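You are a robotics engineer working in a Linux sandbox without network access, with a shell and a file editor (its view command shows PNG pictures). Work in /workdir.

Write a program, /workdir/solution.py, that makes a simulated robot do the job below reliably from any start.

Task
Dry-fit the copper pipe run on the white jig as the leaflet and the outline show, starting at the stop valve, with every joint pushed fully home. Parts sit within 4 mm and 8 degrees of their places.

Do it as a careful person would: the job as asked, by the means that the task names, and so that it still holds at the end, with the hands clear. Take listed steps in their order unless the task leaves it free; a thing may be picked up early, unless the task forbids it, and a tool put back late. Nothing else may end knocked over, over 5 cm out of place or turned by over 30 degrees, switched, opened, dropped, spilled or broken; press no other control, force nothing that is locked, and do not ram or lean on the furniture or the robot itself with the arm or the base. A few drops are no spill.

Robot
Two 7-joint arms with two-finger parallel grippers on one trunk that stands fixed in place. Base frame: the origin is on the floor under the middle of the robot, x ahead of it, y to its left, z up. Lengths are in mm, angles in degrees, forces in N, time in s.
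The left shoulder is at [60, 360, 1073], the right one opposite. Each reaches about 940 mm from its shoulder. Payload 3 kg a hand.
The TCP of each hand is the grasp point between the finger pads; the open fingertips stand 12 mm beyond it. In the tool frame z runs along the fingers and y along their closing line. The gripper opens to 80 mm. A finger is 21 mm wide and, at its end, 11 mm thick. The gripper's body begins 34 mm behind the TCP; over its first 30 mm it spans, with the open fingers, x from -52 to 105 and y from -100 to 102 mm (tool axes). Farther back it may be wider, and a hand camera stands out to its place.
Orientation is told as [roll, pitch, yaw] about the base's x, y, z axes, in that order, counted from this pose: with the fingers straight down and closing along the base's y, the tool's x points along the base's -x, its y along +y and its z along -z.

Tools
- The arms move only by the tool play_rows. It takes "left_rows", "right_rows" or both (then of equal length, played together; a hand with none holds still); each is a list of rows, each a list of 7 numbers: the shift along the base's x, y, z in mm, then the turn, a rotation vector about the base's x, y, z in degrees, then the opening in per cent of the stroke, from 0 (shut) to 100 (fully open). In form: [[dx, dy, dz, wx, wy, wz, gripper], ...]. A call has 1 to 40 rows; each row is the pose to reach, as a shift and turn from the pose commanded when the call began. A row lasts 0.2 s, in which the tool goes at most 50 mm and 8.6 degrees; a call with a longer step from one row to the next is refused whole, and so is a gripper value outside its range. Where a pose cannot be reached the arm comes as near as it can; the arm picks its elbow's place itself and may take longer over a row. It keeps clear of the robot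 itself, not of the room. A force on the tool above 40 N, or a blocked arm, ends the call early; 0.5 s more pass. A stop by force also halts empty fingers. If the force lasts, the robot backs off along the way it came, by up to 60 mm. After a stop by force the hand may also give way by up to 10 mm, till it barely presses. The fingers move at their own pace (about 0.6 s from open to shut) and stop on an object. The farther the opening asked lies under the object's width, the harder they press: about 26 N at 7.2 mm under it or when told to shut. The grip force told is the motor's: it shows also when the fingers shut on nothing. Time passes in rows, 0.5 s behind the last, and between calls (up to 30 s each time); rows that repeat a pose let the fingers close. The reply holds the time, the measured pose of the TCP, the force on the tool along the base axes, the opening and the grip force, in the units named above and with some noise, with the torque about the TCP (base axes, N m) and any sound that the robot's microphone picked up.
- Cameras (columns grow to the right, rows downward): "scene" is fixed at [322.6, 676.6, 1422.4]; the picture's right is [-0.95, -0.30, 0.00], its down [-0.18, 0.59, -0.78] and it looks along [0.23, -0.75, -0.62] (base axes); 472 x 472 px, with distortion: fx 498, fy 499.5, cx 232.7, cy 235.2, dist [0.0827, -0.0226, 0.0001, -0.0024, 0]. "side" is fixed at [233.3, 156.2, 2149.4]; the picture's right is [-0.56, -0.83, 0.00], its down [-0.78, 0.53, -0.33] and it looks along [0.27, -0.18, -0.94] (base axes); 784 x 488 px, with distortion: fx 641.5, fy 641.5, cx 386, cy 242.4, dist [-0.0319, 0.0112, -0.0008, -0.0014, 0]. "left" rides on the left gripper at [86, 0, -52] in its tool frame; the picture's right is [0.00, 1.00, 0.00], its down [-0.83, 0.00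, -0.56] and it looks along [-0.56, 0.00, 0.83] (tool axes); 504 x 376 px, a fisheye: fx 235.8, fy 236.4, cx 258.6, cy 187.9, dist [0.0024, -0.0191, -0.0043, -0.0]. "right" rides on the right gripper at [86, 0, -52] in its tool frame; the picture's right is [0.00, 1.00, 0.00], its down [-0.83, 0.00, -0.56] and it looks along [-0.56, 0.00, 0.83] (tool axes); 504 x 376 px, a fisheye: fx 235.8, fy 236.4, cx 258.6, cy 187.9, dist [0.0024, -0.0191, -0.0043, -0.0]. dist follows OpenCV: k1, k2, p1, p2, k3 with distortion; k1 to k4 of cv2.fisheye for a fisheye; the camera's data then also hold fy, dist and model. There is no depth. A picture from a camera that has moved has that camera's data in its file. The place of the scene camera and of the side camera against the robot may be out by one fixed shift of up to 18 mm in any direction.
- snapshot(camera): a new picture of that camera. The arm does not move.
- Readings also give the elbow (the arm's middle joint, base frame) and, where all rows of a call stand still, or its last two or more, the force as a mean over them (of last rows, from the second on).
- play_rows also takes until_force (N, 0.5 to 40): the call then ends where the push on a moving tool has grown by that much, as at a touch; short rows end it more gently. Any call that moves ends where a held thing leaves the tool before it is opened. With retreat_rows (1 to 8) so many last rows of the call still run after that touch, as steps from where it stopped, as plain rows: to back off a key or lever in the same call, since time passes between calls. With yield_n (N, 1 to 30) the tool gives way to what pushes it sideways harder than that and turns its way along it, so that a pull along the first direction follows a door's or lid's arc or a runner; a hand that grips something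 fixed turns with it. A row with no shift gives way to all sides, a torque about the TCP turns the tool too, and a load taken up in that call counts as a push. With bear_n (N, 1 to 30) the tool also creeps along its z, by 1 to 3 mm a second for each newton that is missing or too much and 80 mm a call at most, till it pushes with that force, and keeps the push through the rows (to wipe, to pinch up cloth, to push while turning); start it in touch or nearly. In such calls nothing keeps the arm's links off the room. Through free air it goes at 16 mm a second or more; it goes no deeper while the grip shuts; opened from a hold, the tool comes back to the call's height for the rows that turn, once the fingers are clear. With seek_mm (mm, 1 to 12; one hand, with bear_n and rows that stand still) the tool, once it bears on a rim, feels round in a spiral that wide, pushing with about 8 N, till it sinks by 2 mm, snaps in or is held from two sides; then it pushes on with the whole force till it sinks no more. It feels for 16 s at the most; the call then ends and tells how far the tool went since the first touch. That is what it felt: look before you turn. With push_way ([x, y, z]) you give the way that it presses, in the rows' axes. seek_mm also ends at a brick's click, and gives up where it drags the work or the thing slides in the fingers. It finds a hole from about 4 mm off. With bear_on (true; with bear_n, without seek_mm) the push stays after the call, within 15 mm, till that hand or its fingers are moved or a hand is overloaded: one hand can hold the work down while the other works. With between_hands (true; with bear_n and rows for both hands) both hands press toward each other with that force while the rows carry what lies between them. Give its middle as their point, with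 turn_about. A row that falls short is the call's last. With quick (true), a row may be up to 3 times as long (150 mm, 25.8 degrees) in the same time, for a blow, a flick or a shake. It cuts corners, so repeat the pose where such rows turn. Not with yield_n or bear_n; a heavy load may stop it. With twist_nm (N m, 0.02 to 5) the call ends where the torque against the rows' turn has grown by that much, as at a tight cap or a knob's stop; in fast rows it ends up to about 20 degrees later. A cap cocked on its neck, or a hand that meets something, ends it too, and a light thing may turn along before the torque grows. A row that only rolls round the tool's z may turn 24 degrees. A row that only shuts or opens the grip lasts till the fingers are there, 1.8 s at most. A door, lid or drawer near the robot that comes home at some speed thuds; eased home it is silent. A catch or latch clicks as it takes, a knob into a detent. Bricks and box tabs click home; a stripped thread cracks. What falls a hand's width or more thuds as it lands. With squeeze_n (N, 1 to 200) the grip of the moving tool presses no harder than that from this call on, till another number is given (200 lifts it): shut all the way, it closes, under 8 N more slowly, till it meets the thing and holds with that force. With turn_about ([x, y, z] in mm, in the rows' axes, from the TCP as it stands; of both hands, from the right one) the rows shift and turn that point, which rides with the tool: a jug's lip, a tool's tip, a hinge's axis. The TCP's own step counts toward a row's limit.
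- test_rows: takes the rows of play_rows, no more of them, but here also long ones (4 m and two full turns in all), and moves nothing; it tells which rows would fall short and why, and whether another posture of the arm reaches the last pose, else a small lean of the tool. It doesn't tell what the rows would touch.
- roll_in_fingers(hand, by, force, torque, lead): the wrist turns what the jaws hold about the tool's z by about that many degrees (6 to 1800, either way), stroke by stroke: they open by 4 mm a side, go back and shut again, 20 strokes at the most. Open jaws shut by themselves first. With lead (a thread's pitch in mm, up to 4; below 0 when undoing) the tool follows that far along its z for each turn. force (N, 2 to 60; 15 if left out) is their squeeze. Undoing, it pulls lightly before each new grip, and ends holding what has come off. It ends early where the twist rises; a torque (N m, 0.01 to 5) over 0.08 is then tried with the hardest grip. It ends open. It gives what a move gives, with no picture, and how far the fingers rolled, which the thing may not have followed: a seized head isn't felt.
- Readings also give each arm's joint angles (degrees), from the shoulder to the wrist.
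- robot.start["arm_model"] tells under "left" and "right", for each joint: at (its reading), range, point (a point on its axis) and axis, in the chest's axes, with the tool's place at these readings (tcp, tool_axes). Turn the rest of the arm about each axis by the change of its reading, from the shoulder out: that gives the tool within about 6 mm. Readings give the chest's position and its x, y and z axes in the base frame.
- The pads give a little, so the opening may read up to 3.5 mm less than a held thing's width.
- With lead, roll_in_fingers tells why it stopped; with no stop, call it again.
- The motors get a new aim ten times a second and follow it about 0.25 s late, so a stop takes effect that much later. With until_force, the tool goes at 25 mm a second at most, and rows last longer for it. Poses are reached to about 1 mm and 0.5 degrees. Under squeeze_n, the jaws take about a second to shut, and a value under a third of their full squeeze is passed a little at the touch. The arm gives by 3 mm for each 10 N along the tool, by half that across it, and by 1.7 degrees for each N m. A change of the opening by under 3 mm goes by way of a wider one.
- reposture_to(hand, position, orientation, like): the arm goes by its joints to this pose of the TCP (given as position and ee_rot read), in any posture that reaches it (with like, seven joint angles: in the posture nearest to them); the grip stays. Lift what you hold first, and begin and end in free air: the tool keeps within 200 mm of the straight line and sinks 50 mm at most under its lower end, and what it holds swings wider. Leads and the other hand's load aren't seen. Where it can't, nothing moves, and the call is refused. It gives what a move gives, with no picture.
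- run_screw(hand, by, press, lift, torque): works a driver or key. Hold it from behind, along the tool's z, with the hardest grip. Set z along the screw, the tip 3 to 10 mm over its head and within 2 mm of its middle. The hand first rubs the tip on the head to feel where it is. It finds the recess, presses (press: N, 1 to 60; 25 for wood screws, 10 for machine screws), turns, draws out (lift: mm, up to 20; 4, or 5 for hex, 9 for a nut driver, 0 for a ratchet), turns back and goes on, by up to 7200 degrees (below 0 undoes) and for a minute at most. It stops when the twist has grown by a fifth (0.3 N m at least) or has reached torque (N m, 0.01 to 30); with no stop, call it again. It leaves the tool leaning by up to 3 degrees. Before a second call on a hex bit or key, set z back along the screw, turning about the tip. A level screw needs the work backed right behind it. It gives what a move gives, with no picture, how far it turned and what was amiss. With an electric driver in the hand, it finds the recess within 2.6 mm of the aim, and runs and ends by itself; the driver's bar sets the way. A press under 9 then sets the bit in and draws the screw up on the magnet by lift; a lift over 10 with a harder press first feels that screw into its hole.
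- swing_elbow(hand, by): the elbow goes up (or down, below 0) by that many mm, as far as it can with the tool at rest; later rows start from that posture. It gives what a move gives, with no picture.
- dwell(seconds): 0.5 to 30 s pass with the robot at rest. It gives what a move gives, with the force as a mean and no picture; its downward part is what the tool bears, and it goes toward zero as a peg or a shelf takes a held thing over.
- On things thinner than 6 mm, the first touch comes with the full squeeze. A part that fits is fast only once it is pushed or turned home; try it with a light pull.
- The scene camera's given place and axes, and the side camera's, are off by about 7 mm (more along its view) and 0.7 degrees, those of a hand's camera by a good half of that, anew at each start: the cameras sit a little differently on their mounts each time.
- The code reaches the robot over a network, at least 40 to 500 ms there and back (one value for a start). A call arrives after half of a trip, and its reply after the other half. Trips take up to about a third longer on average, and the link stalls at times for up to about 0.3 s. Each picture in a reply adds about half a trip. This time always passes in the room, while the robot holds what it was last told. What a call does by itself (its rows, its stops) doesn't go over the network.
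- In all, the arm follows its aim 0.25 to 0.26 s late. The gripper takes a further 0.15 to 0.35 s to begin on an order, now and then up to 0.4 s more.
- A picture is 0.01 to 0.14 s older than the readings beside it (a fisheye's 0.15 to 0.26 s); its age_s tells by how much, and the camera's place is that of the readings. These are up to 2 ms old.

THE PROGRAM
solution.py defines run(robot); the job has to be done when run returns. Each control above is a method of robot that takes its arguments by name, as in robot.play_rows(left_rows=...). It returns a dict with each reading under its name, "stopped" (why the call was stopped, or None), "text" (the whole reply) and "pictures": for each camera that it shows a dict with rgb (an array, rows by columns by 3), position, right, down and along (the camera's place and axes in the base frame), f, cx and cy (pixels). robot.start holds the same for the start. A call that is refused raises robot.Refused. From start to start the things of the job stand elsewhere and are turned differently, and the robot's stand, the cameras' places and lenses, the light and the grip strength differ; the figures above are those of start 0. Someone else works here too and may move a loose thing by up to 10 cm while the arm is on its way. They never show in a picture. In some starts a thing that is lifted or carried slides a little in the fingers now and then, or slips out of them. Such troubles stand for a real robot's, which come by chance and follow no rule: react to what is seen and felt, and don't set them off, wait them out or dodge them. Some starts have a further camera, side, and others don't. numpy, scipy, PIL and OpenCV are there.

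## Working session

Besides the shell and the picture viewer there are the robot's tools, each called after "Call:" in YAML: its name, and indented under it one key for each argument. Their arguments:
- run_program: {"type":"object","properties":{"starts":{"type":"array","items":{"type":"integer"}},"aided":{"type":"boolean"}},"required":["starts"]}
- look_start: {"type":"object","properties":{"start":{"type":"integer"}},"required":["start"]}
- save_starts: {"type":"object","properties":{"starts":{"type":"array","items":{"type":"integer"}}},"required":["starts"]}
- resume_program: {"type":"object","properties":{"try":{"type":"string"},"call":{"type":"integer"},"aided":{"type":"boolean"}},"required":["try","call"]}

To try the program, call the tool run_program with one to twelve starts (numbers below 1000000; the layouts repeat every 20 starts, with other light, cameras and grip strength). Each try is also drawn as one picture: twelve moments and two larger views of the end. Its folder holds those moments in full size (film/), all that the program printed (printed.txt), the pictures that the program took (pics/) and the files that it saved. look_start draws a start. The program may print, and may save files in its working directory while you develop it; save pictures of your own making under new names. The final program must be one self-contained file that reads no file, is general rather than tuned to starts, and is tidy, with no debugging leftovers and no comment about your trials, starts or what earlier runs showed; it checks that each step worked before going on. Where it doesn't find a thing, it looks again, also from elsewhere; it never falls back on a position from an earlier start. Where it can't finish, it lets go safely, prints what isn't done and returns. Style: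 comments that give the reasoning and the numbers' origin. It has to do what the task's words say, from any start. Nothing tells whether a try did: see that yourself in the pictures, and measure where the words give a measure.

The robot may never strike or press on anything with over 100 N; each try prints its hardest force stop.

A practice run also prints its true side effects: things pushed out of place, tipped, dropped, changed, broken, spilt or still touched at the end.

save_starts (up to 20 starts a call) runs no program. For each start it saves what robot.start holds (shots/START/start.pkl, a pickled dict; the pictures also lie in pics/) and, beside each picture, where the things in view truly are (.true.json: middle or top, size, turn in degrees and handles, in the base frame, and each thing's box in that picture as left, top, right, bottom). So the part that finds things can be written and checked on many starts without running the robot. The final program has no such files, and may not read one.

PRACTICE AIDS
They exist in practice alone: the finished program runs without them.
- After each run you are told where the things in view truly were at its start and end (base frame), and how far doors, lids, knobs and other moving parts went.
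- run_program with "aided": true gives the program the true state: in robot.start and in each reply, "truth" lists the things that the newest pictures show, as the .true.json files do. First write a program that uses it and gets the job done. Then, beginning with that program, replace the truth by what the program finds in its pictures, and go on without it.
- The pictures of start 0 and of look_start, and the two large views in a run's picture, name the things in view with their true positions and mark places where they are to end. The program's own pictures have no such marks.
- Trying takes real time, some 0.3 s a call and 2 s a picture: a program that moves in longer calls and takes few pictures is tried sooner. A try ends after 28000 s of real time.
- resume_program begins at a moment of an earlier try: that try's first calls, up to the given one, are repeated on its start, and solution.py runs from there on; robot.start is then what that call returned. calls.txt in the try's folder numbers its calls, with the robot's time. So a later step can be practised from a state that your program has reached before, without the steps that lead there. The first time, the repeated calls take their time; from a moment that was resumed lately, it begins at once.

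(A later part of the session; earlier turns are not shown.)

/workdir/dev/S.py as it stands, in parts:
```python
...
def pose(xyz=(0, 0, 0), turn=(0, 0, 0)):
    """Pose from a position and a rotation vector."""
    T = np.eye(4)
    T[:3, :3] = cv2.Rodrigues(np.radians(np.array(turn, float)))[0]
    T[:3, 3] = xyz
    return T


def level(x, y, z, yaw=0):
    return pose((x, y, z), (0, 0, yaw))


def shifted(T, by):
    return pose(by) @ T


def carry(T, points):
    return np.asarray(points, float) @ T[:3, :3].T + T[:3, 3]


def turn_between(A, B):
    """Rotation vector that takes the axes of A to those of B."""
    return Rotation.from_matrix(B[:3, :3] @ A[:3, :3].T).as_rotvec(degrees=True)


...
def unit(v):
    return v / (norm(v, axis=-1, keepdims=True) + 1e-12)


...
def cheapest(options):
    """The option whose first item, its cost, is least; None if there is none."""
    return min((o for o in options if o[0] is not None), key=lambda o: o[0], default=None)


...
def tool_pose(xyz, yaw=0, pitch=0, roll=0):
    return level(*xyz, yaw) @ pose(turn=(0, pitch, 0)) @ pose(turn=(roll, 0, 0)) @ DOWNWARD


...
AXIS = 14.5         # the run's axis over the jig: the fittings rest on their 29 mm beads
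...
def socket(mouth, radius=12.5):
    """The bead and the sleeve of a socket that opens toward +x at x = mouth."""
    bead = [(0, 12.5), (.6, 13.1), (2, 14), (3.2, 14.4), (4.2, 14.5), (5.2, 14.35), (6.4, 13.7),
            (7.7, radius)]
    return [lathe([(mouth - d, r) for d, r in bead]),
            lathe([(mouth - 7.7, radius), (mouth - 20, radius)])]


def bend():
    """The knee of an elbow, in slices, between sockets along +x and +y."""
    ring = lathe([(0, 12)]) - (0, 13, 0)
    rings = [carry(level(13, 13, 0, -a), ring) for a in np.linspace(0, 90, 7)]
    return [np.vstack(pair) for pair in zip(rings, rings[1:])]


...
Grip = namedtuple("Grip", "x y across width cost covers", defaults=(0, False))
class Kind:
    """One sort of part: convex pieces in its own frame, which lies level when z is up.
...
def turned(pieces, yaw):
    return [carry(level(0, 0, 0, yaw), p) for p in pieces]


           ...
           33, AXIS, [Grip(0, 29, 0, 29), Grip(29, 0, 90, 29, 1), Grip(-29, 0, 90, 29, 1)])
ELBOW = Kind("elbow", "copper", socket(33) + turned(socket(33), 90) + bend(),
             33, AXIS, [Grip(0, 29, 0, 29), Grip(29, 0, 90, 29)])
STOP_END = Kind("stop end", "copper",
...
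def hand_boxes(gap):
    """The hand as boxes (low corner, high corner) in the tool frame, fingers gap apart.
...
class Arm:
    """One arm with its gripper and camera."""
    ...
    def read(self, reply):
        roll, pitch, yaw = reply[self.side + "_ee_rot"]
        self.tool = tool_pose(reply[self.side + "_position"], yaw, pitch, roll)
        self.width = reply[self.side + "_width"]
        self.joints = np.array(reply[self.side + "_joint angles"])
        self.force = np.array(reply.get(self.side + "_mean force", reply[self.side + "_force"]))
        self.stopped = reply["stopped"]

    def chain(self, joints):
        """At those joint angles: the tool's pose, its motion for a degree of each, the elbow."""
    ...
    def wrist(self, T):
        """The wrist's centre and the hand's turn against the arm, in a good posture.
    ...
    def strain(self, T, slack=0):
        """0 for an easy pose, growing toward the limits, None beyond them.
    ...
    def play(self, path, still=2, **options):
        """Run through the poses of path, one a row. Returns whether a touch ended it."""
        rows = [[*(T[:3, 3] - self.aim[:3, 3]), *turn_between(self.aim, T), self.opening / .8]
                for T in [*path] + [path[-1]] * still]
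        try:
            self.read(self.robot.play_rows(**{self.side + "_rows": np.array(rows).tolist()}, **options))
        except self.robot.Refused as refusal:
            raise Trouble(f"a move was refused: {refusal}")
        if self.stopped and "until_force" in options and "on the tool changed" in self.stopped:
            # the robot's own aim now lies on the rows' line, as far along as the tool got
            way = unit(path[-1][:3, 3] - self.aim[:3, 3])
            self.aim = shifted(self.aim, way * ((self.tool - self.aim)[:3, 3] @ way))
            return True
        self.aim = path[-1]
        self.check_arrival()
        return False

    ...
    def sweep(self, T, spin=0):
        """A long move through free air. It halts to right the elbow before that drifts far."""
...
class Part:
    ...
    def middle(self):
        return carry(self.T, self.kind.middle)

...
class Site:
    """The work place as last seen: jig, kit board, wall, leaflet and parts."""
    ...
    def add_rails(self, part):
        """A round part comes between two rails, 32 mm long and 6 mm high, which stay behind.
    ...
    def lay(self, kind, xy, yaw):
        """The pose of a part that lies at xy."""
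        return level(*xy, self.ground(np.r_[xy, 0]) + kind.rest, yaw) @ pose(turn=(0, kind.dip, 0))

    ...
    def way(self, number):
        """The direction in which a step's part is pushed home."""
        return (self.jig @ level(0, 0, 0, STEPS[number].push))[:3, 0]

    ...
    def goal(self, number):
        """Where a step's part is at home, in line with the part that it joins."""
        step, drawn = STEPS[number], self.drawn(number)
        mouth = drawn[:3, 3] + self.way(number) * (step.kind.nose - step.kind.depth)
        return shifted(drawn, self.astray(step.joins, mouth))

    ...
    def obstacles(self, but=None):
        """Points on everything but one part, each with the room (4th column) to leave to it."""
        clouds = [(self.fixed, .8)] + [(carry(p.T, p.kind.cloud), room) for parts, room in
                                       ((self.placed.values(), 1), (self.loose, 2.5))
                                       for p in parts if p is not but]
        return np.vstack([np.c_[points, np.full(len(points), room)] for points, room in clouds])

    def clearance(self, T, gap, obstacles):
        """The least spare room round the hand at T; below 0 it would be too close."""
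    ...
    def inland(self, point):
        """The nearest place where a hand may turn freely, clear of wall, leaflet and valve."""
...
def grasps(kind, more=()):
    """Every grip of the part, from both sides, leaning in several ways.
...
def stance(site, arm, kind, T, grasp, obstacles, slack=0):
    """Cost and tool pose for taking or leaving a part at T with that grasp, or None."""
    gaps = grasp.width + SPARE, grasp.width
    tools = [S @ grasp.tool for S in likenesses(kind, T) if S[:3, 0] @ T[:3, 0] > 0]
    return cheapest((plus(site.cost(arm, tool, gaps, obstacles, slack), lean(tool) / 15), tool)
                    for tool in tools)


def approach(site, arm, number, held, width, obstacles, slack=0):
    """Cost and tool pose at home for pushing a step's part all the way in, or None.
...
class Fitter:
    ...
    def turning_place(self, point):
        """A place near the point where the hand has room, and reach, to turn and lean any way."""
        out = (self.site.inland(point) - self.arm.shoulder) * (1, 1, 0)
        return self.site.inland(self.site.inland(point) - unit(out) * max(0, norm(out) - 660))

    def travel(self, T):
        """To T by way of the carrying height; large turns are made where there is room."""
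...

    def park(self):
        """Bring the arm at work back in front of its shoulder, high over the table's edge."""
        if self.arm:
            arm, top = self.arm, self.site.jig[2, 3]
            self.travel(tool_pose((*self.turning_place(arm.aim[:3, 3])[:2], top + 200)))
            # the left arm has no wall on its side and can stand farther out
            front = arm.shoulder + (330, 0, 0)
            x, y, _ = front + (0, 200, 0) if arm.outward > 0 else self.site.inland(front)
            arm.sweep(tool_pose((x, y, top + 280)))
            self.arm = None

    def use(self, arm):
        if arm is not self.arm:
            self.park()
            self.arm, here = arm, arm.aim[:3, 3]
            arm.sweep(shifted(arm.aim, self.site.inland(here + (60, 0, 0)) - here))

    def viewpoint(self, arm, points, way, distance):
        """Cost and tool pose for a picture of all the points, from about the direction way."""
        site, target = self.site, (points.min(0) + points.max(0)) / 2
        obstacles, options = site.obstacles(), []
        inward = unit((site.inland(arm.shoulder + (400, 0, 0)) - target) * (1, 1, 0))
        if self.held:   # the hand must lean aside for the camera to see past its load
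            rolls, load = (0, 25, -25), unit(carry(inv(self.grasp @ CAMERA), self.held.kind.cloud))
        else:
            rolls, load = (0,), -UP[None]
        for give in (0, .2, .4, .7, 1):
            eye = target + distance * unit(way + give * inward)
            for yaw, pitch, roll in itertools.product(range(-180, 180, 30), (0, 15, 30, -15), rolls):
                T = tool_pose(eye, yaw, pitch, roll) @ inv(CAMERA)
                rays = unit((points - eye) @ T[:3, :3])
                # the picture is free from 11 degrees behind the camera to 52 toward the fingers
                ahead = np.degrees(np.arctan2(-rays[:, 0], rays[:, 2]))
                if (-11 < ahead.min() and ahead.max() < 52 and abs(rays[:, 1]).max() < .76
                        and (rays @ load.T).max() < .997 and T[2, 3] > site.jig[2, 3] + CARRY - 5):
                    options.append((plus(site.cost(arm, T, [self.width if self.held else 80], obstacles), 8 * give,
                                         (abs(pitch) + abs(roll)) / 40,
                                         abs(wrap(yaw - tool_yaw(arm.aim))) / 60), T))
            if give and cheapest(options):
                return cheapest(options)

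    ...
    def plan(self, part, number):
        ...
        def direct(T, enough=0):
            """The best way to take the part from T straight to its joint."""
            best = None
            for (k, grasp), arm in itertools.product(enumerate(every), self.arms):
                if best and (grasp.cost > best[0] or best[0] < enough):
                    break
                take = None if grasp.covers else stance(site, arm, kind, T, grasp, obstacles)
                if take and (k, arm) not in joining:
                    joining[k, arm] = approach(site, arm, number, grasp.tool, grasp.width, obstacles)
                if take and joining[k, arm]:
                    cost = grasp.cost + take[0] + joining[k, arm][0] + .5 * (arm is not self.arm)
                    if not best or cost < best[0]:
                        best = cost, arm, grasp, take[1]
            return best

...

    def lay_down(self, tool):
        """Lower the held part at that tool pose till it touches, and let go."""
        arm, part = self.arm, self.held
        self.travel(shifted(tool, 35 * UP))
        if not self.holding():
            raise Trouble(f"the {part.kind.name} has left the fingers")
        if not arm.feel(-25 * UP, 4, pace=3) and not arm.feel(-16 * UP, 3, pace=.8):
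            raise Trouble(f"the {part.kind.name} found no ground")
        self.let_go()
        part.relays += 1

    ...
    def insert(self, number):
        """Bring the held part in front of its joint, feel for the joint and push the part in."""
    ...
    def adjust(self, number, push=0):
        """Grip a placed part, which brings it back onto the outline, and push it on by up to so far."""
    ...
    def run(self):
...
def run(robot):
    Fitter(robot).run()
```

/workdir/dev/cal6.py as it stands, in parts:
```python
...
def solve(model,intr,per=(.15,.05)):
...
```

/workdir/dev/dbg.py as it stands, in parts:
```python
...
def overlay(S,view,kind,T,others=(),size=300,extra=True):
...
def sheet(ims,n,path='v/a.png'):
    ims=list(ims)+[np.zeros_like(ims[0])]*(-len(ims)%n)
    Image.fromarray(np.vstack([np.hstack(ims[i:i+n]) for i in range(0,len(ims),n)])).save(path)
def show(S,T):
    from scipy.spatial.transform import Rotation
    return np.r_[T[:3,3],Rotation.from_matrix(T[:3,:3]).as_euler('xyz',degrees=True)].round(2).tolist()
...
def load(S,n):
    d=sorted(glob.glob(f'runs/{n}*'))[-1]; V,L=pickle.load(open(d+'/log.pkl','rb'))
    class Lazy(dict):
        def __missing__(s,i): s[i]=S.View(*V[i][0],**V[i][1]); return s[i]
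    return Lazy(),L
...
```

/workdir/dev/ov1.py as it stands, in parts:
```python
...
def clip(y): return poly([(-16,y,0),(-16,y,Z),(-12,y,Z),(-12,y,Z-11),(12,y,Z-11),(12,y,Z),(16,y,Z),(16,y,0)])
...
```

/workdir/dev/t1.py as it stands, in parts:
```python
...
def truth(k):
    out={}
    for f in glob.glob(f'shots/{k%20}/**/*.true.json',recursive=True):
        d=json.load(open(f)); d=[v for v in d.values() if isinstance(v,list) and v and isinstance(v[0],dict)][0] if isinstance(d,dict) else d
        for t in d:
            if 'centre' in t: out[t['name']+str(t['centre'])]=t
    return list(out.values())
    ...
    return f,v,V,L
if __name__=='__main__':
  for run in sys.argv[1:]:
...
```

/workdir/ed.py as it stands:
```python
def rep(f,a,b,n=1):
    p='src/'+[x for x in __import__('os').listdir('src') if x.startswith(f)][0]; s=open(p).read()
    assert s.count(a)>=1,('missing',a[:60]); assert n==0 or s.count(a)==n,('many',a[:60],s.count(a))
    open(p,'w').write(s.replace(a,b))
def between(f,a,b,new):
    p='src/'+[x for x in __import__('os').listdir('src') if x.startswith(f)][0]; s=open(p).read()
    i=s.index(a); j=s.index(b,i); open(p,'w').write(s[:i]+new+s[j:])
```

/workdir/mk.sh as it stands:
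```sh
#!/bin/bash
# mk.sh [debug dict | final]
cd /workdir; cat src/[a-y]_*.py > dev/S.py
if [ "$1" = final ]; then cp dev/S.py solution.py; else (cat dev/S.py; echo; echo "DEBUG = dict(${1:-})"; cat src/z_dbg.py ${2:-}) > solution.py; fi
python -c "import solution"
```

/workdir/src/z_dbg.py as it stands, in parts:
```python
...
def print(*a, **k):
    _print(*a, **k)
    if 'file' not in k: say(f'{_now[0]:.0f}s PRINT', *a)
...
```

```bash
cd /workdir && python - <<'EOF'
import sys;sys.path.insert(0,'dev')
from t1 import *
for t in truth(19): print({k:v for k,v in t.items() if k not in('box',)})
for k in range(20):
    print(k,[(t['name'][:8],np.round(t['centre']).astype(int).tolist(),t.get('yaw')) for t in truth(k) if any(w in t['name'] for w in ('leaf','board','jig','kit','table'))], len(truth(k)))
EOF
grep -h survey_table runs/021*/trace.txt; cat dev/k1.py | head -30
```

```text
{'name': 'medium copper pipe', 'centre': [791.0, -330.0, 765.0], 'size': [22.0, 22.0, 96.0], 'yaw': -93.0, 'tilt': 90, 'foot_top_z': [754.0, 776.0]}
{'name': 'beaded copper tee', 'centre': [702.0, -187.0, 769.0], 'size': [66.0, 48.0, 29.0], 'yaw': 109.0, 'tilt': 0, 'foot_top_z': [754.0, 783.0]}
{'name': 'medium copper pipe', 'centre': [800.0, -180.0, 765.0], 'size': [22.0, 22.0, 96.0], 'yaw': -93.0, 'tilt': 90, 'foot_top_z': [754.0, 776.0]}
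{'name': 'beaded copper tee', 'centre': [605.0, -201.0, 769.0], 'size': [66.0, 48.0, 29.0], 'yaw': -93.0, 'tilt': 0, 'foot_top_z': [754.0, 783.0]}
{'name': 'short copper pipe', 'centre': [783.0, -479.0, 765.0], 'size': [22.0, 22.0, 76.0], 'yaw': -93.0, 'tilt': 90, 'foot_top_z': [754.0, 776.0]}
{'name': 'beaded copper elbow', 'centre': [682.0, -305.0, 769.0], 'size': [48.0, 48.0, 29.0], 'yaw': -93.0, 'tilt': 0, 'foot_top_z': [754.0, 783.0]}
{'name': 'long copper pipe', 'centre': [786.0, -430.0, 765.0], 'size': [22.0, 22.0, 116.0], 'yaw': -93.0, 'tilt': 90, 'foot_top_z': [754.0, 776.0]}
{'name': 'copper stop end', 'centre': [676.0, -389.0, 769.0], 'size': [29.0, 29.0, 25.0], 'yaw': -93.0, 'tilt': 93, 'foot_top_z': [754.0, 784.0]}
{'name': 'short copper pipe', 'centre': [797.0, -230.0, 765.0], 'size': [22.0, 22.0, 76.0], 'yaw': -93.0, 'tilt': 90, 'foot_top_z': [754.0, 776.0]}
{'name': 'beaded copper elbow', 'centre': [601.0, -284.0, 770.0], 'size': [48.0, 48.0, 29.0], 'yaw': 129.0, 'tilt': 31, 'foot_top_z': [740.0, 799.0]}
{'name': 'long copper pipe', 'centre': [794.0, -280.0, 765.0], 'size': [22.0, 22.0, 116.0], 'yaw': -93.0, 'tilt': 90, 'foot_top_z': [754.0, 776.0]}
{'name': 'copper stop end', 'centre': [672.0, -455.0, 769.0], 'size': [29.0, 29.0, 25.0], 'yaw': -93.0, 'tilt': 93, 'foot_top_z': [754.0, 784.0]}
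{'name': 'short copper pipe', 'centre': [789.0, -380.0, 765.0], 'size': [22.0, 22.0, 76.0], 'yaw': -93.0, 'tilt': 90, 'foot_top_z': [754.0, 776.0]}
{'name': 'brass tap adaptor', 'centre': [602.0, -385.0, 768.0], 'size': [31.0, 29.0, 43.0], 'yaw': -93.0, 'tilt': 87, 'foot_top_z': [752.0, 784.0]}
{'name': 'thread cap', 'centre': [591.0, -450.0, 767.0], 'size': [26.0, 26.0, 18.0], 'yaw': -93.0, 'tilt': 89, 'foot_top_z': [754.0, 780.0]}
{'name': 'copper kit board', 'centre': [704.0, -325.0, 750.0], 'size': [340.0, 305.0, 20.0], 'yaw': -93.0, 'tilt': 0, 'foot_top_z': [740.0, 760.0]}
0 [('copper k', [638, -328, 750], -90.0)] 16
1 [('copper k', [653, -420, 750], -82.0)] 16
2 [('pipe run', [899, -92, 873], -92.0)] 16
3 [('copper k', [545, -457, 750], -85.0)] 16
4 [('copper k', [514, -349, 750], -93.0)] 16
5 [('pipe run', [850, -43, 873], -87.0)] 16
6 [('pipe run', [913, -10, 873], -89.0)] 16
7 [('copper k', [492, -357, 750], -84.0)] 16
8 [('copper k', [681, -393, 750], -89.0)] 16
9 [('copper k', [608, -336, 750], -92.0)] 16
10 [('copper k', [494, -426, 750], -90.0)] 16
11 [('copper k', [490, -385, 750], -86.0)] 16
12 [('copper k', [597, -322, 750], -82.0)] 16
13 [('copper k', [540, -453, 750], -92.0)] 16
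14 [('pipe run', [839, -40, 873], -91.0)] 16
15 [('pipe run', [835, 51, 873], -90.0)] 16
16 [('copper k', [675, -375, 750], -88.0)] 16
17 [('copper k', [599, -310, 750], -94.0)] 16
18 [('pipe run', [793, -11, 873], -91.0)] 16
19 [('copper k', [704, -325, 750], -93.0)] 16
160s survey_table [10] [-0.0 -686.0 -12.0] [-0.0, 1.0, 0.0] [189.5 0.0 -12.0] [-0.94, 0.01, 0.34] [-10.8 -485.8 2.0 0.0 0.0 1.8] [153.8 167.7]
193s survey_table [11] [0.0 -688.0 -12.0] [-0.0, 1.0, 0.0] [210.7 0.0 -12.0] [-0.94, 0.09, 0.34] [-7.0 -487.4 2.0 0.0 0.0 87.0] [167.6 153.2]
174s survey_table [9] [0.0 -684.6 -12.0] [-0.01, 1.0, 0.0] [168.3 0.0 -12.0] [-0.94, -0.04, 0.34] [-11.9 -527.9 2.0 0.0 0.0 5.6] [154.8 111.2]
150s survey_table [9] [0.0 -686.0 -12.0] [0.0, 1.0, 0.0] [194.6 0.0 -12.0] [-0.94, -0.03, 0.34] [1.8 -462.8 2.0 0.0 0.0 88.5] [167.1 153.1]
170s survey_table [9] [0.0 -686.7 -12.0] [-0.01, 1.0, 0.0] [170.4 0.0 -12.0] [-0.94, 0.01, 0.34] [-29.2 -455.7 2.0 0.0 0.0 1.4] [152.9 167.8]
import sys;sys.path.insert(0,'dev')
import S,pickle; import numpy as np
class R: start=pickle.load(open('shots/0/start.pkl','rb'))
arm=S.Arm(R,'left')
Q=np.array([[46,80,2,27,-24,58,-118],[32,42,12,90,-43,43,-74],[27,22,8,117,-37,39,-52],[21,4,4,137,-28,37,-39],[14,-13,-3,151,-19,40,-32],[3,-26,-12,157,-15,47,-26],[-10,-30,-22,152,-13,57,-22]],float)
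pairs=list(zip(Q,Q[1:]))+[(np.array([33,70,18,56,-40,29,-145.]),np.array([30,49,13,89,-47,17,-132.])),(np.array([27,32,0,110,22,51,41.]),np.array([10,-22,-16,153,-8,49,0.]))]
for a,b in pairs:
    arm.aim=arm.chain(a)[0]; q=a.copy()
    for T in arm.line(arm.chain(b)[0],15):
        for _ in range(2):
            P,J=arm.chain(q); q=q+np.linalg.pinv(J)@np.r_[(T-P)[:3,3],S.turn_between(P,T)]
    print(b,(q-b).round())
```

```bash
cd /workdir && cat > dev/mock.py <<'EOF'
"""kinematic mock: python dev/mock.py K [seed]"""
import sys;sys.path.insert(0,'dev')
import S,pickle,time,traceback; import numpy as np
from numpy.linalg import norm,inv
from t1 import truth
K=int(sys.argv[1]); rng=np.random.default_rng(int(sys.argv[2]) if len(sys.argv)>2 else 0); VERB=len(sys.argv)>3
JIG={0:(662,161),1:(662,61),2:(612,111),3:(562,11),4:(512,111),5:(562,161),6:(612,161),7:(512,111),8:(712,61),9:(612,161),10:(512,61),11:(512,111),12:(612,161),13:(562,11),14:(562,161),15:(562,161),16:(712,111),17:(612,161),18:(512,161),19:(712,161)}
jig=S.level(*JIG[K%20],752); tr=truth(K)
KINDS={'short':S.SHORT,'medium':S.MEDIUM,'long':S.LONG,'tee':S.TEE,'elbow':S.ELBOW,'end':S.STOP_END,'adaptor':S.ADAPTOR,'cap':S.CAP}
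pipes=[t for t in tr if t['name'].endswith('copper pipe')]; byaw=pipes[0]['yaw']+90
board=S.level(*np.mean([t['centre'] for t in pipes],0)[:2],754,byaw)@S.pose((-87,0,0)); size=np.array([305.,340])
leaf=[t for t in tr if 'leaflet' in t['name']]
lf=S.level(*leaf[0]['centre'][:2],740,leaf[0]['yaw']+90)@S.pose((-96.5,0,0)) if leaf else jig@S.level(rng.uniform(168,200),-170,-12,rng.uniform(-4,4))
leaflet=(lf[:3,3],lf[:3,:3]@S.unit(np.array([-1,0,.36]))); wall=(S.carry(jig,(0,-687,-12)),np.array([0,1.,0]))
world=S.Site(jig); world.boards.append((board,-size/2,size/2)); world.walls=[wall]
for t in tr:
    k=next((KINDS[w] for w in t['name'].split() if w in KINDS),None)
    if k and 'board' not in t['name'] and 'leaflet' not in t['name']:
        yaw=t['yaw']+90 if k.is_pipe else t['yaw']-90 if k.is_round else t['yaw']
        T=S.level(*t['centre'],yaw)@S.pose(-k.middle*(1,1,0)); world.loose.append(S.Part(k,world.lay(k,T[:2,3],yaw)))
        if not k.is_round and t['tilt']>3: print('tipped',t['name'],t['tilt'])
for p in world.loose:
    if p.kind.is_round: world.add_rails(p)
worst={}; cur=['']
def mark(name,v):
    if v<worst.get(name,(1e9,))[0]: worst[name]=(round(float(v)),cur[0],[f.name for f in traceback.extract_stack() if f.filename.endswith('S.py')][-5:-1])
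class Robot:
    class Refused(Exception): pass
    def __init__(s):
        s.start=pickle.load(open(f'shots/{K%20}/start.pkl','rb')); s.t=0; s.A={k:S.Arm(s,k) for k in ('left','right')}
        for k,a in s.A.items(): a.tool=a.chain(a.joints)[0]; a.aim=a.tool
        s.start=dict(s.start,**s.reply())
    def reply(s,stopped=None):
        r=dict(time=s.t,stopped=stopped,text='')
        for k,a in s.A.items():
            r[k+'_position']=a.tool[:3,3]; r[k+'_ee_rot']=S.Rotation.from_matrix((a.tool@S.DOWNWARD)[:3,:3]).as_euler('xyz',degrees=True)
            r[k+'_width']=a.width; r[k+'_joint angles']=a.joints; r[k+'_force']=np.zeros(3)
        return r
    def watch(s,a,fast):
        T,_,el=a.chain(a.joints); lo,hi=a.model['range'].T
        mark('elbow-wall',(el-wall[0])@wall[1]-111); mark('wrist-wall',(a.wrist(T)[0]-wall[0])@wall[1]-100)
        mark('limit',np.minimum(a.joints-lo,hi-a.joints).min())
        corners=S.carry(T,S.hand_boxes(a.width)[:,S.CORNERS,range(3)].reshape(-1,3))
        mark('hand-wall',((corners-wall[0])@wall[1]).min())
        c=corners[corners[:,2]<1005]
        if len(c): mark('hand-leaflet',((c-leaflet[0])@leaflet[1]).min())
        o=s.A['left' if a.side=='right' else 'right']; mark('hands',norm((o.tool@S.pose((0,0,-150))-T@S.pose((0,0,-150)))[:3,3]))
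        if fast and f.site and f.site.loose and T[2,3]<900:
            ob=f.site.obstacles(); w=f.site.walls; f.site.walls=[]
            mark('room',f.site.clearance(T,a.width,ob)); f.site.walls=w
            if f.held and a.side==f.arm.side:
                c=S.carry(T@inv(f.grasp),f.held.kind.cloud[::6]); near=ob[(abs(ob[:,:2]-T[:2,3])<130).all(1),:3]
                if len(near) and c[:,2].min()>775: mark('load',S.cKDTree(near).query(c)[0].min())
    def ik(s,a,T):
        lo,hi=a.model['range'].T; q=a.joints
        for _ in range(6):
            P,J,_=a.chain(q); e=np.r_[(T-P)[:3,3],S.turn_between(P,T)]
            if norm(e)<.05: break
            free=np.ones(7)
            for _ in range(3):
                M=J*free; d=M.T@np.linalg.solve(M@M.T+.01*np.eye(6),e); over=((q+d<lo)|(q+d>hi))&(free>0)
                if not over.any(): break
                free[over]=0
            q=np.clip(q+d*min(1,15/(abs(d).max()+1e-9)),lo,hi)
        a.joints=q; a.tool=a.chain(q)[0]
    def play_rows(s,left_rows=None,right_rows=None,**o):
        a=s.A['left' if left_rows else 'right']; rows=np.array(left_rows or right_rows); A=a.aim; d=np.diff(np.vstack([np.zeros(7),rows]),axis=0)
        assert len(rows)<=40 and norm(d[:,:3],axis=1).max()<50 and 0<=rows[:,6].min() and rows[:,6].max()<=100,rows
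        for r,dd in zip(rows,d):
            T=S.pose(turn=r[3:6])@A; T[:3,3]=A[:3,3]+r[:3]
            assert norm(S.turn_between(a.aim,T))<8.6
            a.aim=T; s.t+=.2
            if norm(dd[:6])>0 and ('until_force' not in o or r is rows[-1] or (r==rows[-1]).all()): s.ik(a,T); s.watch(a,norm(dd[:3])>11)
            a.width=r[6]*.8 if r[6]>0 else gripw[0]-2
        s.t+=.8
        return s.reply()
    def reposture_to(s,hand,position,orientation,like):
        a=s.A[hand]; a.joints=np.clip(like,*a.model['range'].T); s.ik(a,a.aim); s.watch(a,False); s.t+=2; count['repost']+=1; return s.reply()
    def dwell(s,seconds): s.t+=seconds+.3; return s.reply()
gripw=[0]; count=S.Counter()
class V:
    def __init__(s,arm): s.place=s.reported=arm.tool@S.CAMERA; s.hand=[]; s.maps={}; s.data={'rgb':0}; count['look']+=1
    def plan(s,*a): return np.full((4,3),100),np.ones(4,bool)
S.Arm.look=lambda s,b=():V(s)
S.View=lambda d:None
S.find_jig=lambda v,h:(1,jig); S.locate=lambda v,j:(0,0); S.calibrate=lambda j,sh:(print('shots',len(sh)) if len(sh)<18 else 0,(jig,[np.eye(4)]*2))[1]
S.find_board=lambda v,t:(board,size,wall); S.find_leaflet=lambda v,t:[leaflet]
S.filling=lambda *a:1; S.mouth_darkness=lambda *a:0; S.note=lambda *a:None
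def fit(kind,start,*a,**k):
    fr=sys._getframe(1)
    while fr.f_code.co_name.startswith('<'): fr=fr.f_back
    if fr.f_code.co_name=='measure':
        p=fr.f_locals['part']; return p.T,.8*(kind is p.kind)
    return start,.8
S.fit=fit
def stock(s,view,centre,half=200):
    if not s.site.loose and not s.site.placed: s.site.loose=list(world.loose)
S.Fitter.take_stock=stock
_feel=S.Arm.feel
def feel(s,shift,force,pace=1):
    who=sys._getframe(1).f_code.co_name; shift=np.array(shift,float); L=norm(shift); u=shift/L; free=1e9
    if who=='lay_down': free=(s.tool@inv(f.grasp))[2,3]-752-f.held.kind.rest
    if who=='push': free=(f.site.goal(num[0])-s.tool@inv(f.grasp))[:3,3]@u
    if who=='adjust': free=0
    if free>1e-2: _feel(s,u*min(L,free),force,pace)
    return free<L
S.Arm.feel=feel
num=[0]
def wrap(name,pre=None,post=None):
    g=getattr(S.Fitter,name)
    def h(s,*a,**k):
        if pre: pre(*a)
        t=time.process_time()
        try: r=g(s,*a,**k)
        finally: cpu[name]+=time.process_time()-t
        if post: post(r,*a)
        return r
    setattr(S.Fitter,name,h)
cpu=S.Counter(); plans=[]
wrap('grip',lambda t,w,n:gripw.__setitem__(0,w))
wrap('do_step',lambda n,a:(num.__setitem__(0,n),cur.__setitem__(0,n)))
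wrap('finish',lambda:cur.__setitem__(0,'fin'))
wrap('plan',post=lambda r,p,n:plans.append(f"{n}{r[0].side[0]}{'>' if r[3] is not None else ''}"))
wrap('viewpoint'); wrap('adjust')
_ca=S.Arm.check_arrival
def ca(s):
    T=s.aim
    try: _ca(s)
    except S.Trouble: print('  REACH',cur[0],s.side,[x.name for x in traceback.extract_stack() if x.filename.endswith('S.py')][-6:],np.r_[T[:3,3],S.Rotation.from_matrix((T@S.DOWNWARD)[:3,:3]).as_euler('xyz',degrees=True)].round(),s.joints.round(),s.strain(T)); raise
S.Arm.check_arrival=ca
_adj=S.Fitter.adjust
def adj(s,*a):
    try: return _adj(s,*a)
    except S.Trouble as e: print('  adjust',a,e); raise
S.Fitter.adjust=adj
R=Robot(); f=S.Fitter(R)
_fin=S.Fitter.finish
def fin(s):
    for n in S.STEPS:
        if ALL: 
            try: s.adjust(n,3)
            except S.Trouble: pass
    _fin(s)
ALL=True; S.Fitter.finish=fin
if __name__=='__main__':
    print('==',K,JIG[K%20]); t0=time.process_time(); f.run()
    print(' '.join(plans),f'| sim {R.t:.0f}s cpu {time.process_time()-t0:.0f}',dict(count),{k:round(v) for k,v in cpu.items() if k in('plan','viewpoint','adjust')})
    lim={'elbow-wall':25,'wrist-wall':10,'limit':2,'hand-wall':6,'hand-leaflet':5,'hands':260,'room':2,'load':5}
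    print({k:v[0] for k,v in worst.items()})
    for k,v in worst.items():
        if v[0]<lim[k]: print('  !!',k,v)
EOF
time timeout 550 python dev/mock.py 4 2>&1 | tail -40
```

```text
== 4 (512, 111)
Step 11: no grip takes the elbow to its place.
Step 11: no grip takes the elbow to its place.
Step 11: no grip takes the elbow to its place.
Step 11: no grip takes the elbow to its place.
Step 11: no grip takes the elbow to its place.
Step 11: no grip takes the elbow to its place.
Step 11: no grip takes the elbow to its place.
Step 11: no grip takes the elbow to its place.
Step 11: no grip takes the elbow to its place.
Step 11: no grip takes the elbow to its place.
Stopped: no grip takes the elbow to its place.
Not done: step 11 (elbow), 12 (long pipe), 13 (stop end), 14 (short pipe), 15 (adaptor), 16 (thread cap)
2r 3l 4r 5r 6l 7l 8r 9r 10r | sim 1379s cpu 449 {'repost': 146, 'look': 105} {'viewpoint': 16, 'plan': 325, 'adjust': 2}
{'elbow-wall': 39, 'wrist-wall': 42, 'limit': 4, 'hand-wall': 16, 'hand-leaflet': 10, 'hands': 167, 'room': 11, 'load': 14}
  !! hands (167, 7, ['measure', 'look_at', 'travel', 'sweep'])
real	7m30.271s
user	7m30.116s
sys	0m0.226s
```

```bash
cd /workdir && python - <<'EOF'
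import sys;sys.path.insert(0,'dev')
from t1 import *
for k in range(20):
    s=pickle.load(open(f'shots/{k}/start.pkl','rb'))
    print(k,[np.round(p['position']).astype(int).tolist() for n,p in s['pictures'].items() if n in('scene','side')],np.round(s['left_position']),np.round(s['right_position']),[(t['name'][-5:],t['tilt']) for t in truth(k) if t['name'].split()[-1] in('tee','elbow') and t['tilt']>2],[t['size'] for t in truth(k) if 'leaflet' in t['name']])
print(s['arm_model']['right']['range'])
EOF
```

```text
0 [[323, 677, 1422], [233, 156, 2149]] [ 408.   42. 1078.] [ 394. -340. 1030.] [] []
1 [[313, 556, 1462], [376, -425, 1811]] [ 407.  -52. 1106.] [ 413. -513. 1087.] [] []
2 [[478, 645, 1450], [1, 1389, 1413]] [ 635.   15. 1106.] [ 330. -452. 1094.] [('elbow', 26)] [[420.0, 193.0, 265.0]]
3 [[800, 407, 1531], [263, -50, 1826]] [ 481.  -64. 1042.] [ 447. -501. 1060.] [] []
4 [[814, 268, 1675], [-11, -124, 2118]] [ 478.  -85. 1024.] [ 344. -458. 1034.] [] []
5 [[286, 656, 1484], [849, 202, 2129]] [ 585.   -2. 1050.] [ 390. -379. 1039.] [] [[420.0, 193.0, 265.0]]
6 [[271, 622, 1486], [379, -53, 1845]] [ 611.   25. 1045.] [ 306. -377. 1100.] [] [[420.0, 193.0, 265.0]]
7 [[796, 525, 1480], [249, -117, 1846]] [ 406.  -59. 1089.] [ 325. -470. 1114.] [] []
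8 [[949, 472, 1498], [385, -113, 1824]] [ 481.  -60. 1039.] [ 421. -524. 1033.] [('elbow', 27)] []
9 [[738, 494, 1638], [324, -298, 1820]] [ 484.  -38. 1005.] [ 366. -319. 1044.] [] []
10 [[90, 571, 1399], [737, -90, 1801]] [ 485.  -21. 1114.] [ 445. -474. 1014.] [] []
11 [[702, 546, 1510], [131, 116, 2159]] [ 409.  -36. 1088.] [ 308. -468. 1041.] [('elbow', 24)] []
12 [[792, 718, 1901], [296, 123, 1813]] [ 409.   38. 1112.] [ 402. -390. 1016.] [] []
13 [[307, 557, 1399], [633, -116, 1830]] [ 510.  -72. 1050.] [ 429. -517. 1028.] [('elbow', 25)] []
14 [[278, 668, 1461], [390, -35, 2214]] [ 554.  -39. 1044.] [ 370. -426. 1086.] [('elbow', 25)] [[420.0, 193.0, 265.0]]
15 [[210, 658, 1446], [309, 92, 2185]] [ 625.   34. 1025.] [ 479. -429. 1073.] [] [[420.0, 193.0, 265.0]]
16 [[184, 575, 1383], [419, -80, 1846]] [ 409.  -33. 1093.] [ 490. -476. 1102.] [('elbow', 24)] []
17 [[904, 448, 1589], [203, 708, 1301]] [ 408.   46. 1086.] [ 420. -370. 1038.] [('elbow', 11)] []
18 [[68, 663, 1380], [680, 43, 1818]] [ 485.   10. 1081.] [ 292. -388. 1114.] [] [[420.0, 193.0, 265.0]]
19 [[998, 617, 1418], [359, -130, 1816]] [ 482.   57. 1018.] [ 380. -409. 1048.] [('elbow', 31)] []
[[-164.0, 164.0], [-99.0, 99.0], [-164.0, 164.0], [6.0, 174.0], [-164.0, 164.0], [-33.0, 179.0], [-209.0, 119.0]]
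```

View /workdir/start0/pics/000_scene.png

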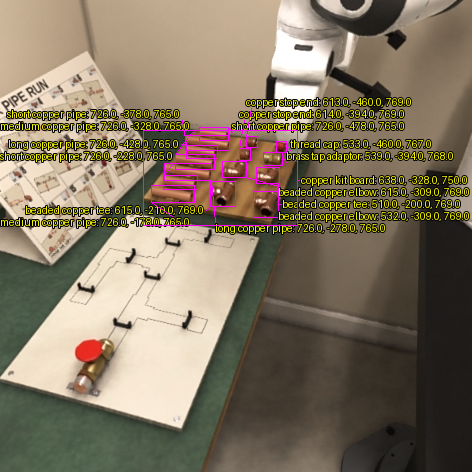

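```bash
cd /workdir && grep -n "elbow" runs/021_start8/trace.txt | grep -v "   elbow [rl]" | head -12; grep -n "measure .*elbow" runs/021_start19/trace.txt; python - <<'EOF'
import sys;sys.path.insert(0,'dev')
from t1 import *
ims=[]
for run in ('021_start8','021_start19'):
    V,L=load(S,run); es=[e for e in L if e['who']=='measure' and e['kind']=='elbow']
    last={}
    for e in es: last[tuple(e['views'])]=e
    for vs,e in list(last.items())[:2]:
        for i in vs: ims.append(overlay(S,V[i],S.ELBOW,e['T'],size=300,extra=False))
        print(run,vs,show(S,e['T']),e['q'])
sheet(ims,4)
EOF
```

```text
96:643s measure [4] elbow [653.4 -348.6 762.7 20.5 -17.8 -144.1] 0.81 # 254 true [-0.2 0.2 0.4] -145.00 27
163:1065s measure [1] elbow [565.5 -367.7 768.1 -0.0 0.0 -88.2] 0.87 # 334 true [-0.1 0.7 0.9] -89.00 0
176:1134s PRINT Step 11: no fingertip gets behind the elbow.
179:1141s PRINT Step 11: no fingertip gets behind the elbow.
182:1148s PRINT Step 11: no fingertip gets behind the elbow.
185:1154s PRINT Step 11: no fingertip gets behind the elbow.
188:1160s PRINT Step 11: no fingertip gets behind the elbow.
191:1167s PRINT Step 11: no fingertip gets behind the elbow.
194:1174s PRINT Step 11: no fingertip gets behind the elbow.
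197:1180s PRINT Step 11: no fingertip gets behind the elbow.
200:1187s PRINT Step 11: no fingertip gets behind the elbow.
203:1194s PRINT Step 11: no fingertip gets behind the elbow.
117:900s measure [2] elbow [612.3 -285.5 761.9 28.9 -16.1 128.1] 0.89 # 225 true [-0.2 0.4 1.2] 129.00 31
236:1726s measure [1] elbow [673.8 -294.1 767.8 -0.0 -0.0 -93.1] 0.90 # 666 true [-0.5 -0.2 1.2] -93.00 0
251:1807s measure [2] elbow [623.8 45.0 760.7 14.8 -15.5 42.7] 0.86 # 688 true [0.2 0.8 0.5] 42.00 24
021_start8 (53, 54) [653.46, -348.57, 762.78, 20.34, -18.17, -144.19] 0.81439745
021_start8 (77, 78) [565.53, -367.73, 768.15, -0.0, 0.01, -88.21] 0.87282366
021_start19 (56, 57) [612.29, -285.45, 761.89, 28.93, -16.11, 128.13] 0.8894525
021_start19 (101, 102) [673.75, -294.09, 767.82, -0.01, -0.0, -93.14] 0.90065014
```

View /workdir/v/a.png

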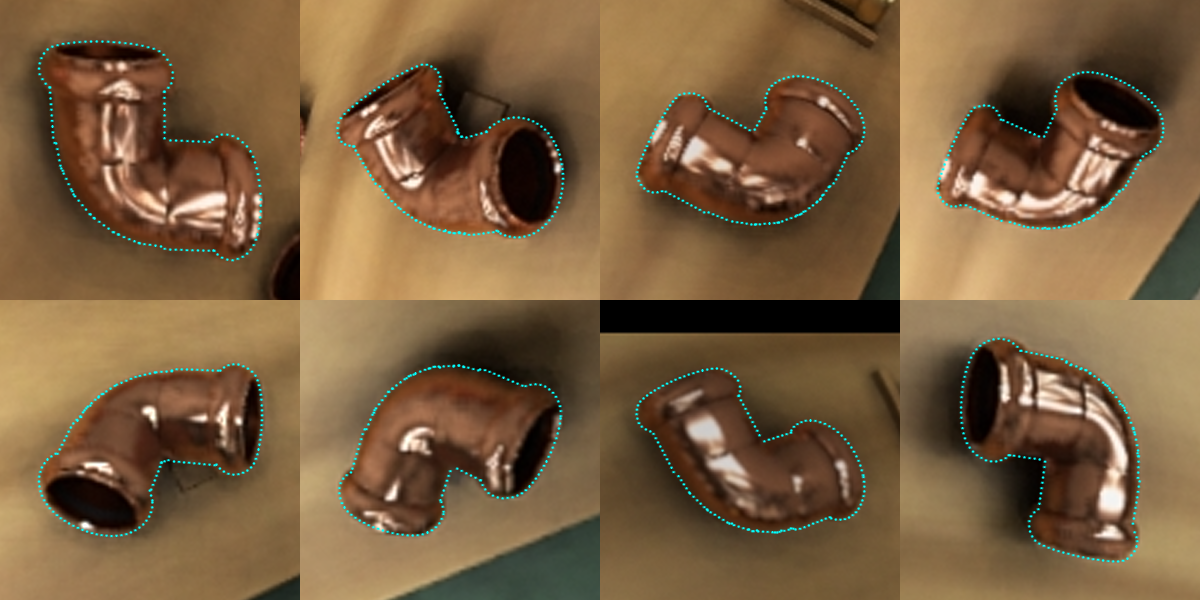

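```bash
cd /workdir && cat > /tmp/e.py <<'EOF'
import sys; sys.path.insert(0,'/workdir')
from ed import *
rep('b_','''ELBOW = Kind("elbow", "copper", socket(33) + turned(socket(33), 90) + bend(),
             33, AXIS, [Grip(0, 29, 0, 29), Grip(29, 0, 90, 29)])''','''# The third grip has one pad on the knee and the other against both beads.
ELBOW = Kind("elbow", "copper", socket(33) + turned(socket(33), 90) + bend(),
             33, AXIS, [Grip(0, 29, 0, 29), Grip(29, 0, 90, 29), Grip(8.6, 8.6, 45, 37.5, 1.5)])''')
rep('h_','''                take = None if grasp.covers else stance(site, arm, kind, T, grasp, obstacles)
                if take and (k, arm) not in joining:
                    joining[k, arm] = approach(site, arm, number, grasp.tool, grasp.width, obstacles)
                if take and joining[k, arm]:
                    cost = grasp.cost + take[0] + joining[k, arm][0] + .5 * (arm is not self.arm)
                    if not best or cost < best[0]:
                        best = cost, arm, grasp, take[1]
''','''                if (k, arm) not in joining:
                    joining[k, arm] = not grasp.covers and approach(site, arm, number, grasp.tool,
                                                                    grasp.width, obstacles)
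                if not joining[k, arm]:
                    continue
                cost = grasp.cost + joining[k, arm][0] + .5 * (arm is not self.arm)
                if (not best or cost < best[0]) and (take := stance(site, arm, kind, T, grasp, obstacles)):
                    best = cheapest([best or [None], (cost + take[0], arm, grasp, take[1])])
''')
between('h_','    def park(self):','    def use(self, arm):','''    def park(self):
        """Bring the arm at work back in front of its shoulder, out of the other one's way."""
        if self.arm:
            arm, top = self.arm, self.site.jig[2, 3]
            self.travel(tool_pose((*self.turning_place(arm.aim[:3, 3])[:2], top + 200)))
            # The left arm steps outward. The right one has the wall there, so it rises till
            # the other's wrist passes under it.
            front = arm.shoulder + (330, 0, 0)
            x, y, _ = front + (0, 200, 0) if arm.outward > 0 else self.site.inland(front)
            arm.sweep(tool_pose((x, y, top + 280)))
            if arm.outward < 0:
                arm.sweep(tool_pose((x, y, top + 580)))
            self.arm = None

''')
rep('h_','''            self.arm, here = arm, arm.aim[:3, 3]
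            arm.sweep(shifted(arm.aim, self.site.inland(here + (60, 0, 0)) - here))''','''            self.arm, (x, y, _) = arm, self.site.inland(arm.aim[:3, 3] + (60, 0, 0))
            arm.sweep(tool_pose((x, y, self.site.jig[2, 3] + 280)))''')
EOF
python /tmp/e.py; ./mk.sh; python - <<'EOF'
import re
s=open('/workdir/dev/mock.py').read()
s=s.replace("""mark('hands',norm((o.tool@S.pose((0,0,-150))-T@S.pose((0,0,-150)))[:3,3]))""","""mark('hands',norm(caps(a)[:,None]-caps(o),axis=2).min())""")
s=s.replace("class Robot:","""def caps(a):
    T,_,el=a.chain(a.joints); w=a.wrist(T)[0]
    return np.vstack([np.linspace(el,w,5),S.carry(T,[(0,0,-70),(0,0,-150),(0,0,-230)])])
class Robot:""").replace("'hands':260","'hands':230").replace("rng.uniform(168,200)","rng.uniform(165,180)")
s=s.replace("if not k.is_round and t['tilt']>3: print('tipped',t['name'],t['tilt'])","if not k.is_round and t['tilt']>3: world.loose[-1].T=S.shifted(world.loose[-1].T,(0,0,-6))@S.pose(turn=np.array([1,-1,0])*t['tilt']*.707); print('tipped')")
s=s.replace("print('==',K","S.Fitter.look_over=lambda s,*a:sys.exit('FAILED '+' '.join(plans)); print('==',K")
open('/workdir/dev/mock.py','w').write(s)
EOF
export OMP_NUM_THREADS=1 OPENBLAS_NUM_THREADS=1; (timeout 550 python dev/mock.py 4 > /tmp/m4 2>&1 & timeout 550 python dev/mock.py 19 >/tmp/m19 2>&1; wait); cat /tmp/m4 /tmp/m19
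```

```text
== 4 (512, 111)
Step 14: no grip takes the short pipe to its place.
FAILED 2r 3l 4r 5r 6l 7l 8r 9r 10r 11r 12r 13r> 13r
tipped
== 19 (712, 161)
Step 12: no grip takes the long pipe to its place.
FAILED 2r> 2l 3r 4r 5r 6r 7r 8r 9r 10r> 10l 11r> 11l
```

```bash
cd /workdir && cat > dev/p1.py <<'EOF'
"""feasibility of single steps: python dev/p1.py K..."""
import sys;sys.path.insert(0,'dev')
import importlib,numpy as np
def setup(K):
    sys.argv=['',str(K)]
    for m in ('S','mock','t1'): sys.modules.pop(m,None)
    import mock as M; S=M.S; f=M.f
    f.site=site=M.world; site.walls=[M.wall,M.leaflet]
    return M,S,f,site
if __name__=='__main__':
  for K in map(int,sys.argv[1:]):
    M,S,f,site=setup(K); bad=[]
    for p in site.loose:
        ob=site.obstacles(but=p); ok=set()
        for g in S.grasps(p.kind):
            for a in f.arms:
                if (a.side[0],g.covers) not in ok and S.stance(site,a,p.kind,p.T,g,ob): ok.add((a.side[0],g.covers))
            if any(not c for _,c in ok): break
        if not any(not c for _,c in ok): bad.append((p.kind.name,S.carry(S.inv(site.jig),p.middle())[:2].round().tolist(),'cover only' if ok else 'NONE'))
    print(K,M.JIG[K],'leaflet',S.carry(S.inv(site.jig),M.leaflet[0]).round(),bad)
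EOF
export OMP_NUM_THREADS=1 OPENBLAS_NUM_THREADS=1; (python dev/p1.py 0 1 2 3 4 5 6 7 8 9 > /tmp/a & python dev/p1.py 10 11 12 13 14 15 16 17 18 19 > /tmp/b; wait); cat /tmp/a /tmp/b | grep -v tipped
```

```text
0 (662, 161) leaflet [ 175. -170.  -12.] [('short pipe', [64.0, -639.0], 'cover only'), ('long pipe', [64.0, -589.0], 'NONE'), ('stop end', [-49.0, -621.0], 'cover only'), ('thread cap', [-129.0, -621.0], 'cover only')]
1 (662, 61) leaflet [ 175. -170.  -12.] [('short pipe', [97.0, -618.0], 'NONE'), ('stop end', [-16.0, -615.0], 'cover only'), ('thread cap', [-96.0, -626.0], 'cover only')]
2 (612, 111) leaflet [ 191. -200.  -12.] [('short pipe', [91.0, -653.0], 'NONE'), ('long pipe', [93.0, -603.0], 'NONE'), ('stop end', [-20.0, -632.0], 'cover only'), ('thread cap', [-101.0, -630.0], 'cover only')]
3 (562, 11) leaflet [ 175. -170.  -12.] [('short pipe', [83.0, -610.0], 'NONE'), ('stop end', [-30.0, -601.0], 'cover only'), ('thread cap', [-110.0, -608.0], 'cover only')]
4 (512, 111) leaflet [ 175. -170.  -12.] [('short pipe', [84.0, -614.0], 'NONE'), ('stop end', [-28.0, -591.0], 'cover only'), ('thread cap', [-108.0, -588.0], 'cover only')]
5 (562, 161) leaflet [ 192. -209.  -12.] [('short pipe', [100.0, -622.0], 'cover only'), ('stop end', [-13.0, -611.0], 'cover only'), ('thread cap', [-94.0, -615.0], 'cover only')]
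6 (612, 161) leaflet [ 205. -173.  -12.] [('short pipe', [63.0, -634.0], 'cover only'), ('stop end', [-50.0, -617.0], 'cover only'), ('thread cap', [-130.0, -618.0], 'cover only')]
7 (512, 111) leaflet [ 175. -170.  -12.] [('short pipe', [83.0, -609.0], 'NONE'), ('stop end', [-31.0, -602.0], 'cover only'), ('thread cap', [-111.0, -609.0], 'cover only')]
8 (712, 61) leaflet [ 175. -170.  -12.] [('short pipe', [61.0, -602.0], 'cover only'), ('stop end', [-52.0, -586.0], 'cover only'), ('thread cap', [-133.0, -588.0], 'cover only')]
9 (612, 161) leaflet [ 175. -170.  -12.] [('short pipe', [79.0, -649.0], 'NONE'), ('long pipe', [80.0, -599.0], 'NONE'), ('stop end', [-33.0, -628.0], 'cover only'), ('thread cap', [-114.0, -625.0], 'cover only')]
10 (512, 61) leaflet [ 175. -170.  -12.] [('short pipe', [71.0, -637.0], 'cover only'), ('long pipe', [71.0, -587.0], 'NONE'), ('stop end', [-42.0, -620.0], 'cover only'), ('thread cap', [-122.0, -620.0], 'cover only')]
11 (512, 111) leaflet [ 175. -170.  -12.] [('short pipe', [75.0, -640.0], 'NONE'), ('long pipe', [72.0, -590.0], 'NONE'), ('stop end', [-38.0, -629.0], 'cover only'), ('thread cap', [-118.0, -634.0], 'cover only')]
12 (612, 161) leaflet [ 175. -170.  -12.] [('short pipe', [95.0, -618.0], 'NONE'), ('stop end', [-19.0, -617.0], 'cover only'), ('thread cap', [-99.0, -629.0], 'cover only')]
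13 (562, 11) leaflet [ 175. -170.  -12.] [('short pipe', [61.0, -617.0], 'cover only'), ('stop end', [-50.0, -595.0], 'cover only'), ('thread cap', [-131.0, -593.0], 'cover only')]
14 (562, 161) leaflet [ 181. -199.  -12.] [('short pipe', [90.0, -637.0], 'NONE'), ('long pipe', [91.0, -587.0], 'NONE'), ('stop end', [-22.0, -618.0], 'cover only'), ('thread cap', [-103.0, -616.0], 'cover only')]
15 (562, 161) leaflet [ 176. -110.  -12.] [('short pipe', [79.0, -607.0], 'cover only'), ('stop end', [-33.0, -588.0], 'cover only'), ('thread cap', [-113.0, -587.0], 'cover only')]
16 (712, 111) leaflet [ 175. -170.  -12.] [('short pipe', [55.0, -634.0], 'cover only'), ('stop end', [-58.0, -619.0], 'cover only'), ('thread cap', [-138.0, -621.0], 'cover only')]
17 (612, 161) leaflet [ 175. -170.  -12.] [('short pipe', [63.0, -628.0], 'cover only'), ('stop end', [-47.0, -601.0], 'cover only'), ('thread cap', [-128.0, -595.0], 'cover only')]
18 (512, 161) leaflet [ 185. -170.  -12.] [('short pipe', [80.0, -632.0], 'cover only'), ('stop end', [-33.0, -617.0], 'cover only'), ('thread cap', [-113.0, -620.0], 'cover only')]
19 (712, 161) leaflet [ 175. -170.  -12.] [('short pipe', [71.0, -640.0], 'NONE'), ('long pipe', [74.0, -591.0], 'NONE'), ('stop end', [-40.0, -616.0], 'cover only'), ('thread cap', [-121.0, -611.0], 'cover only')]
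```

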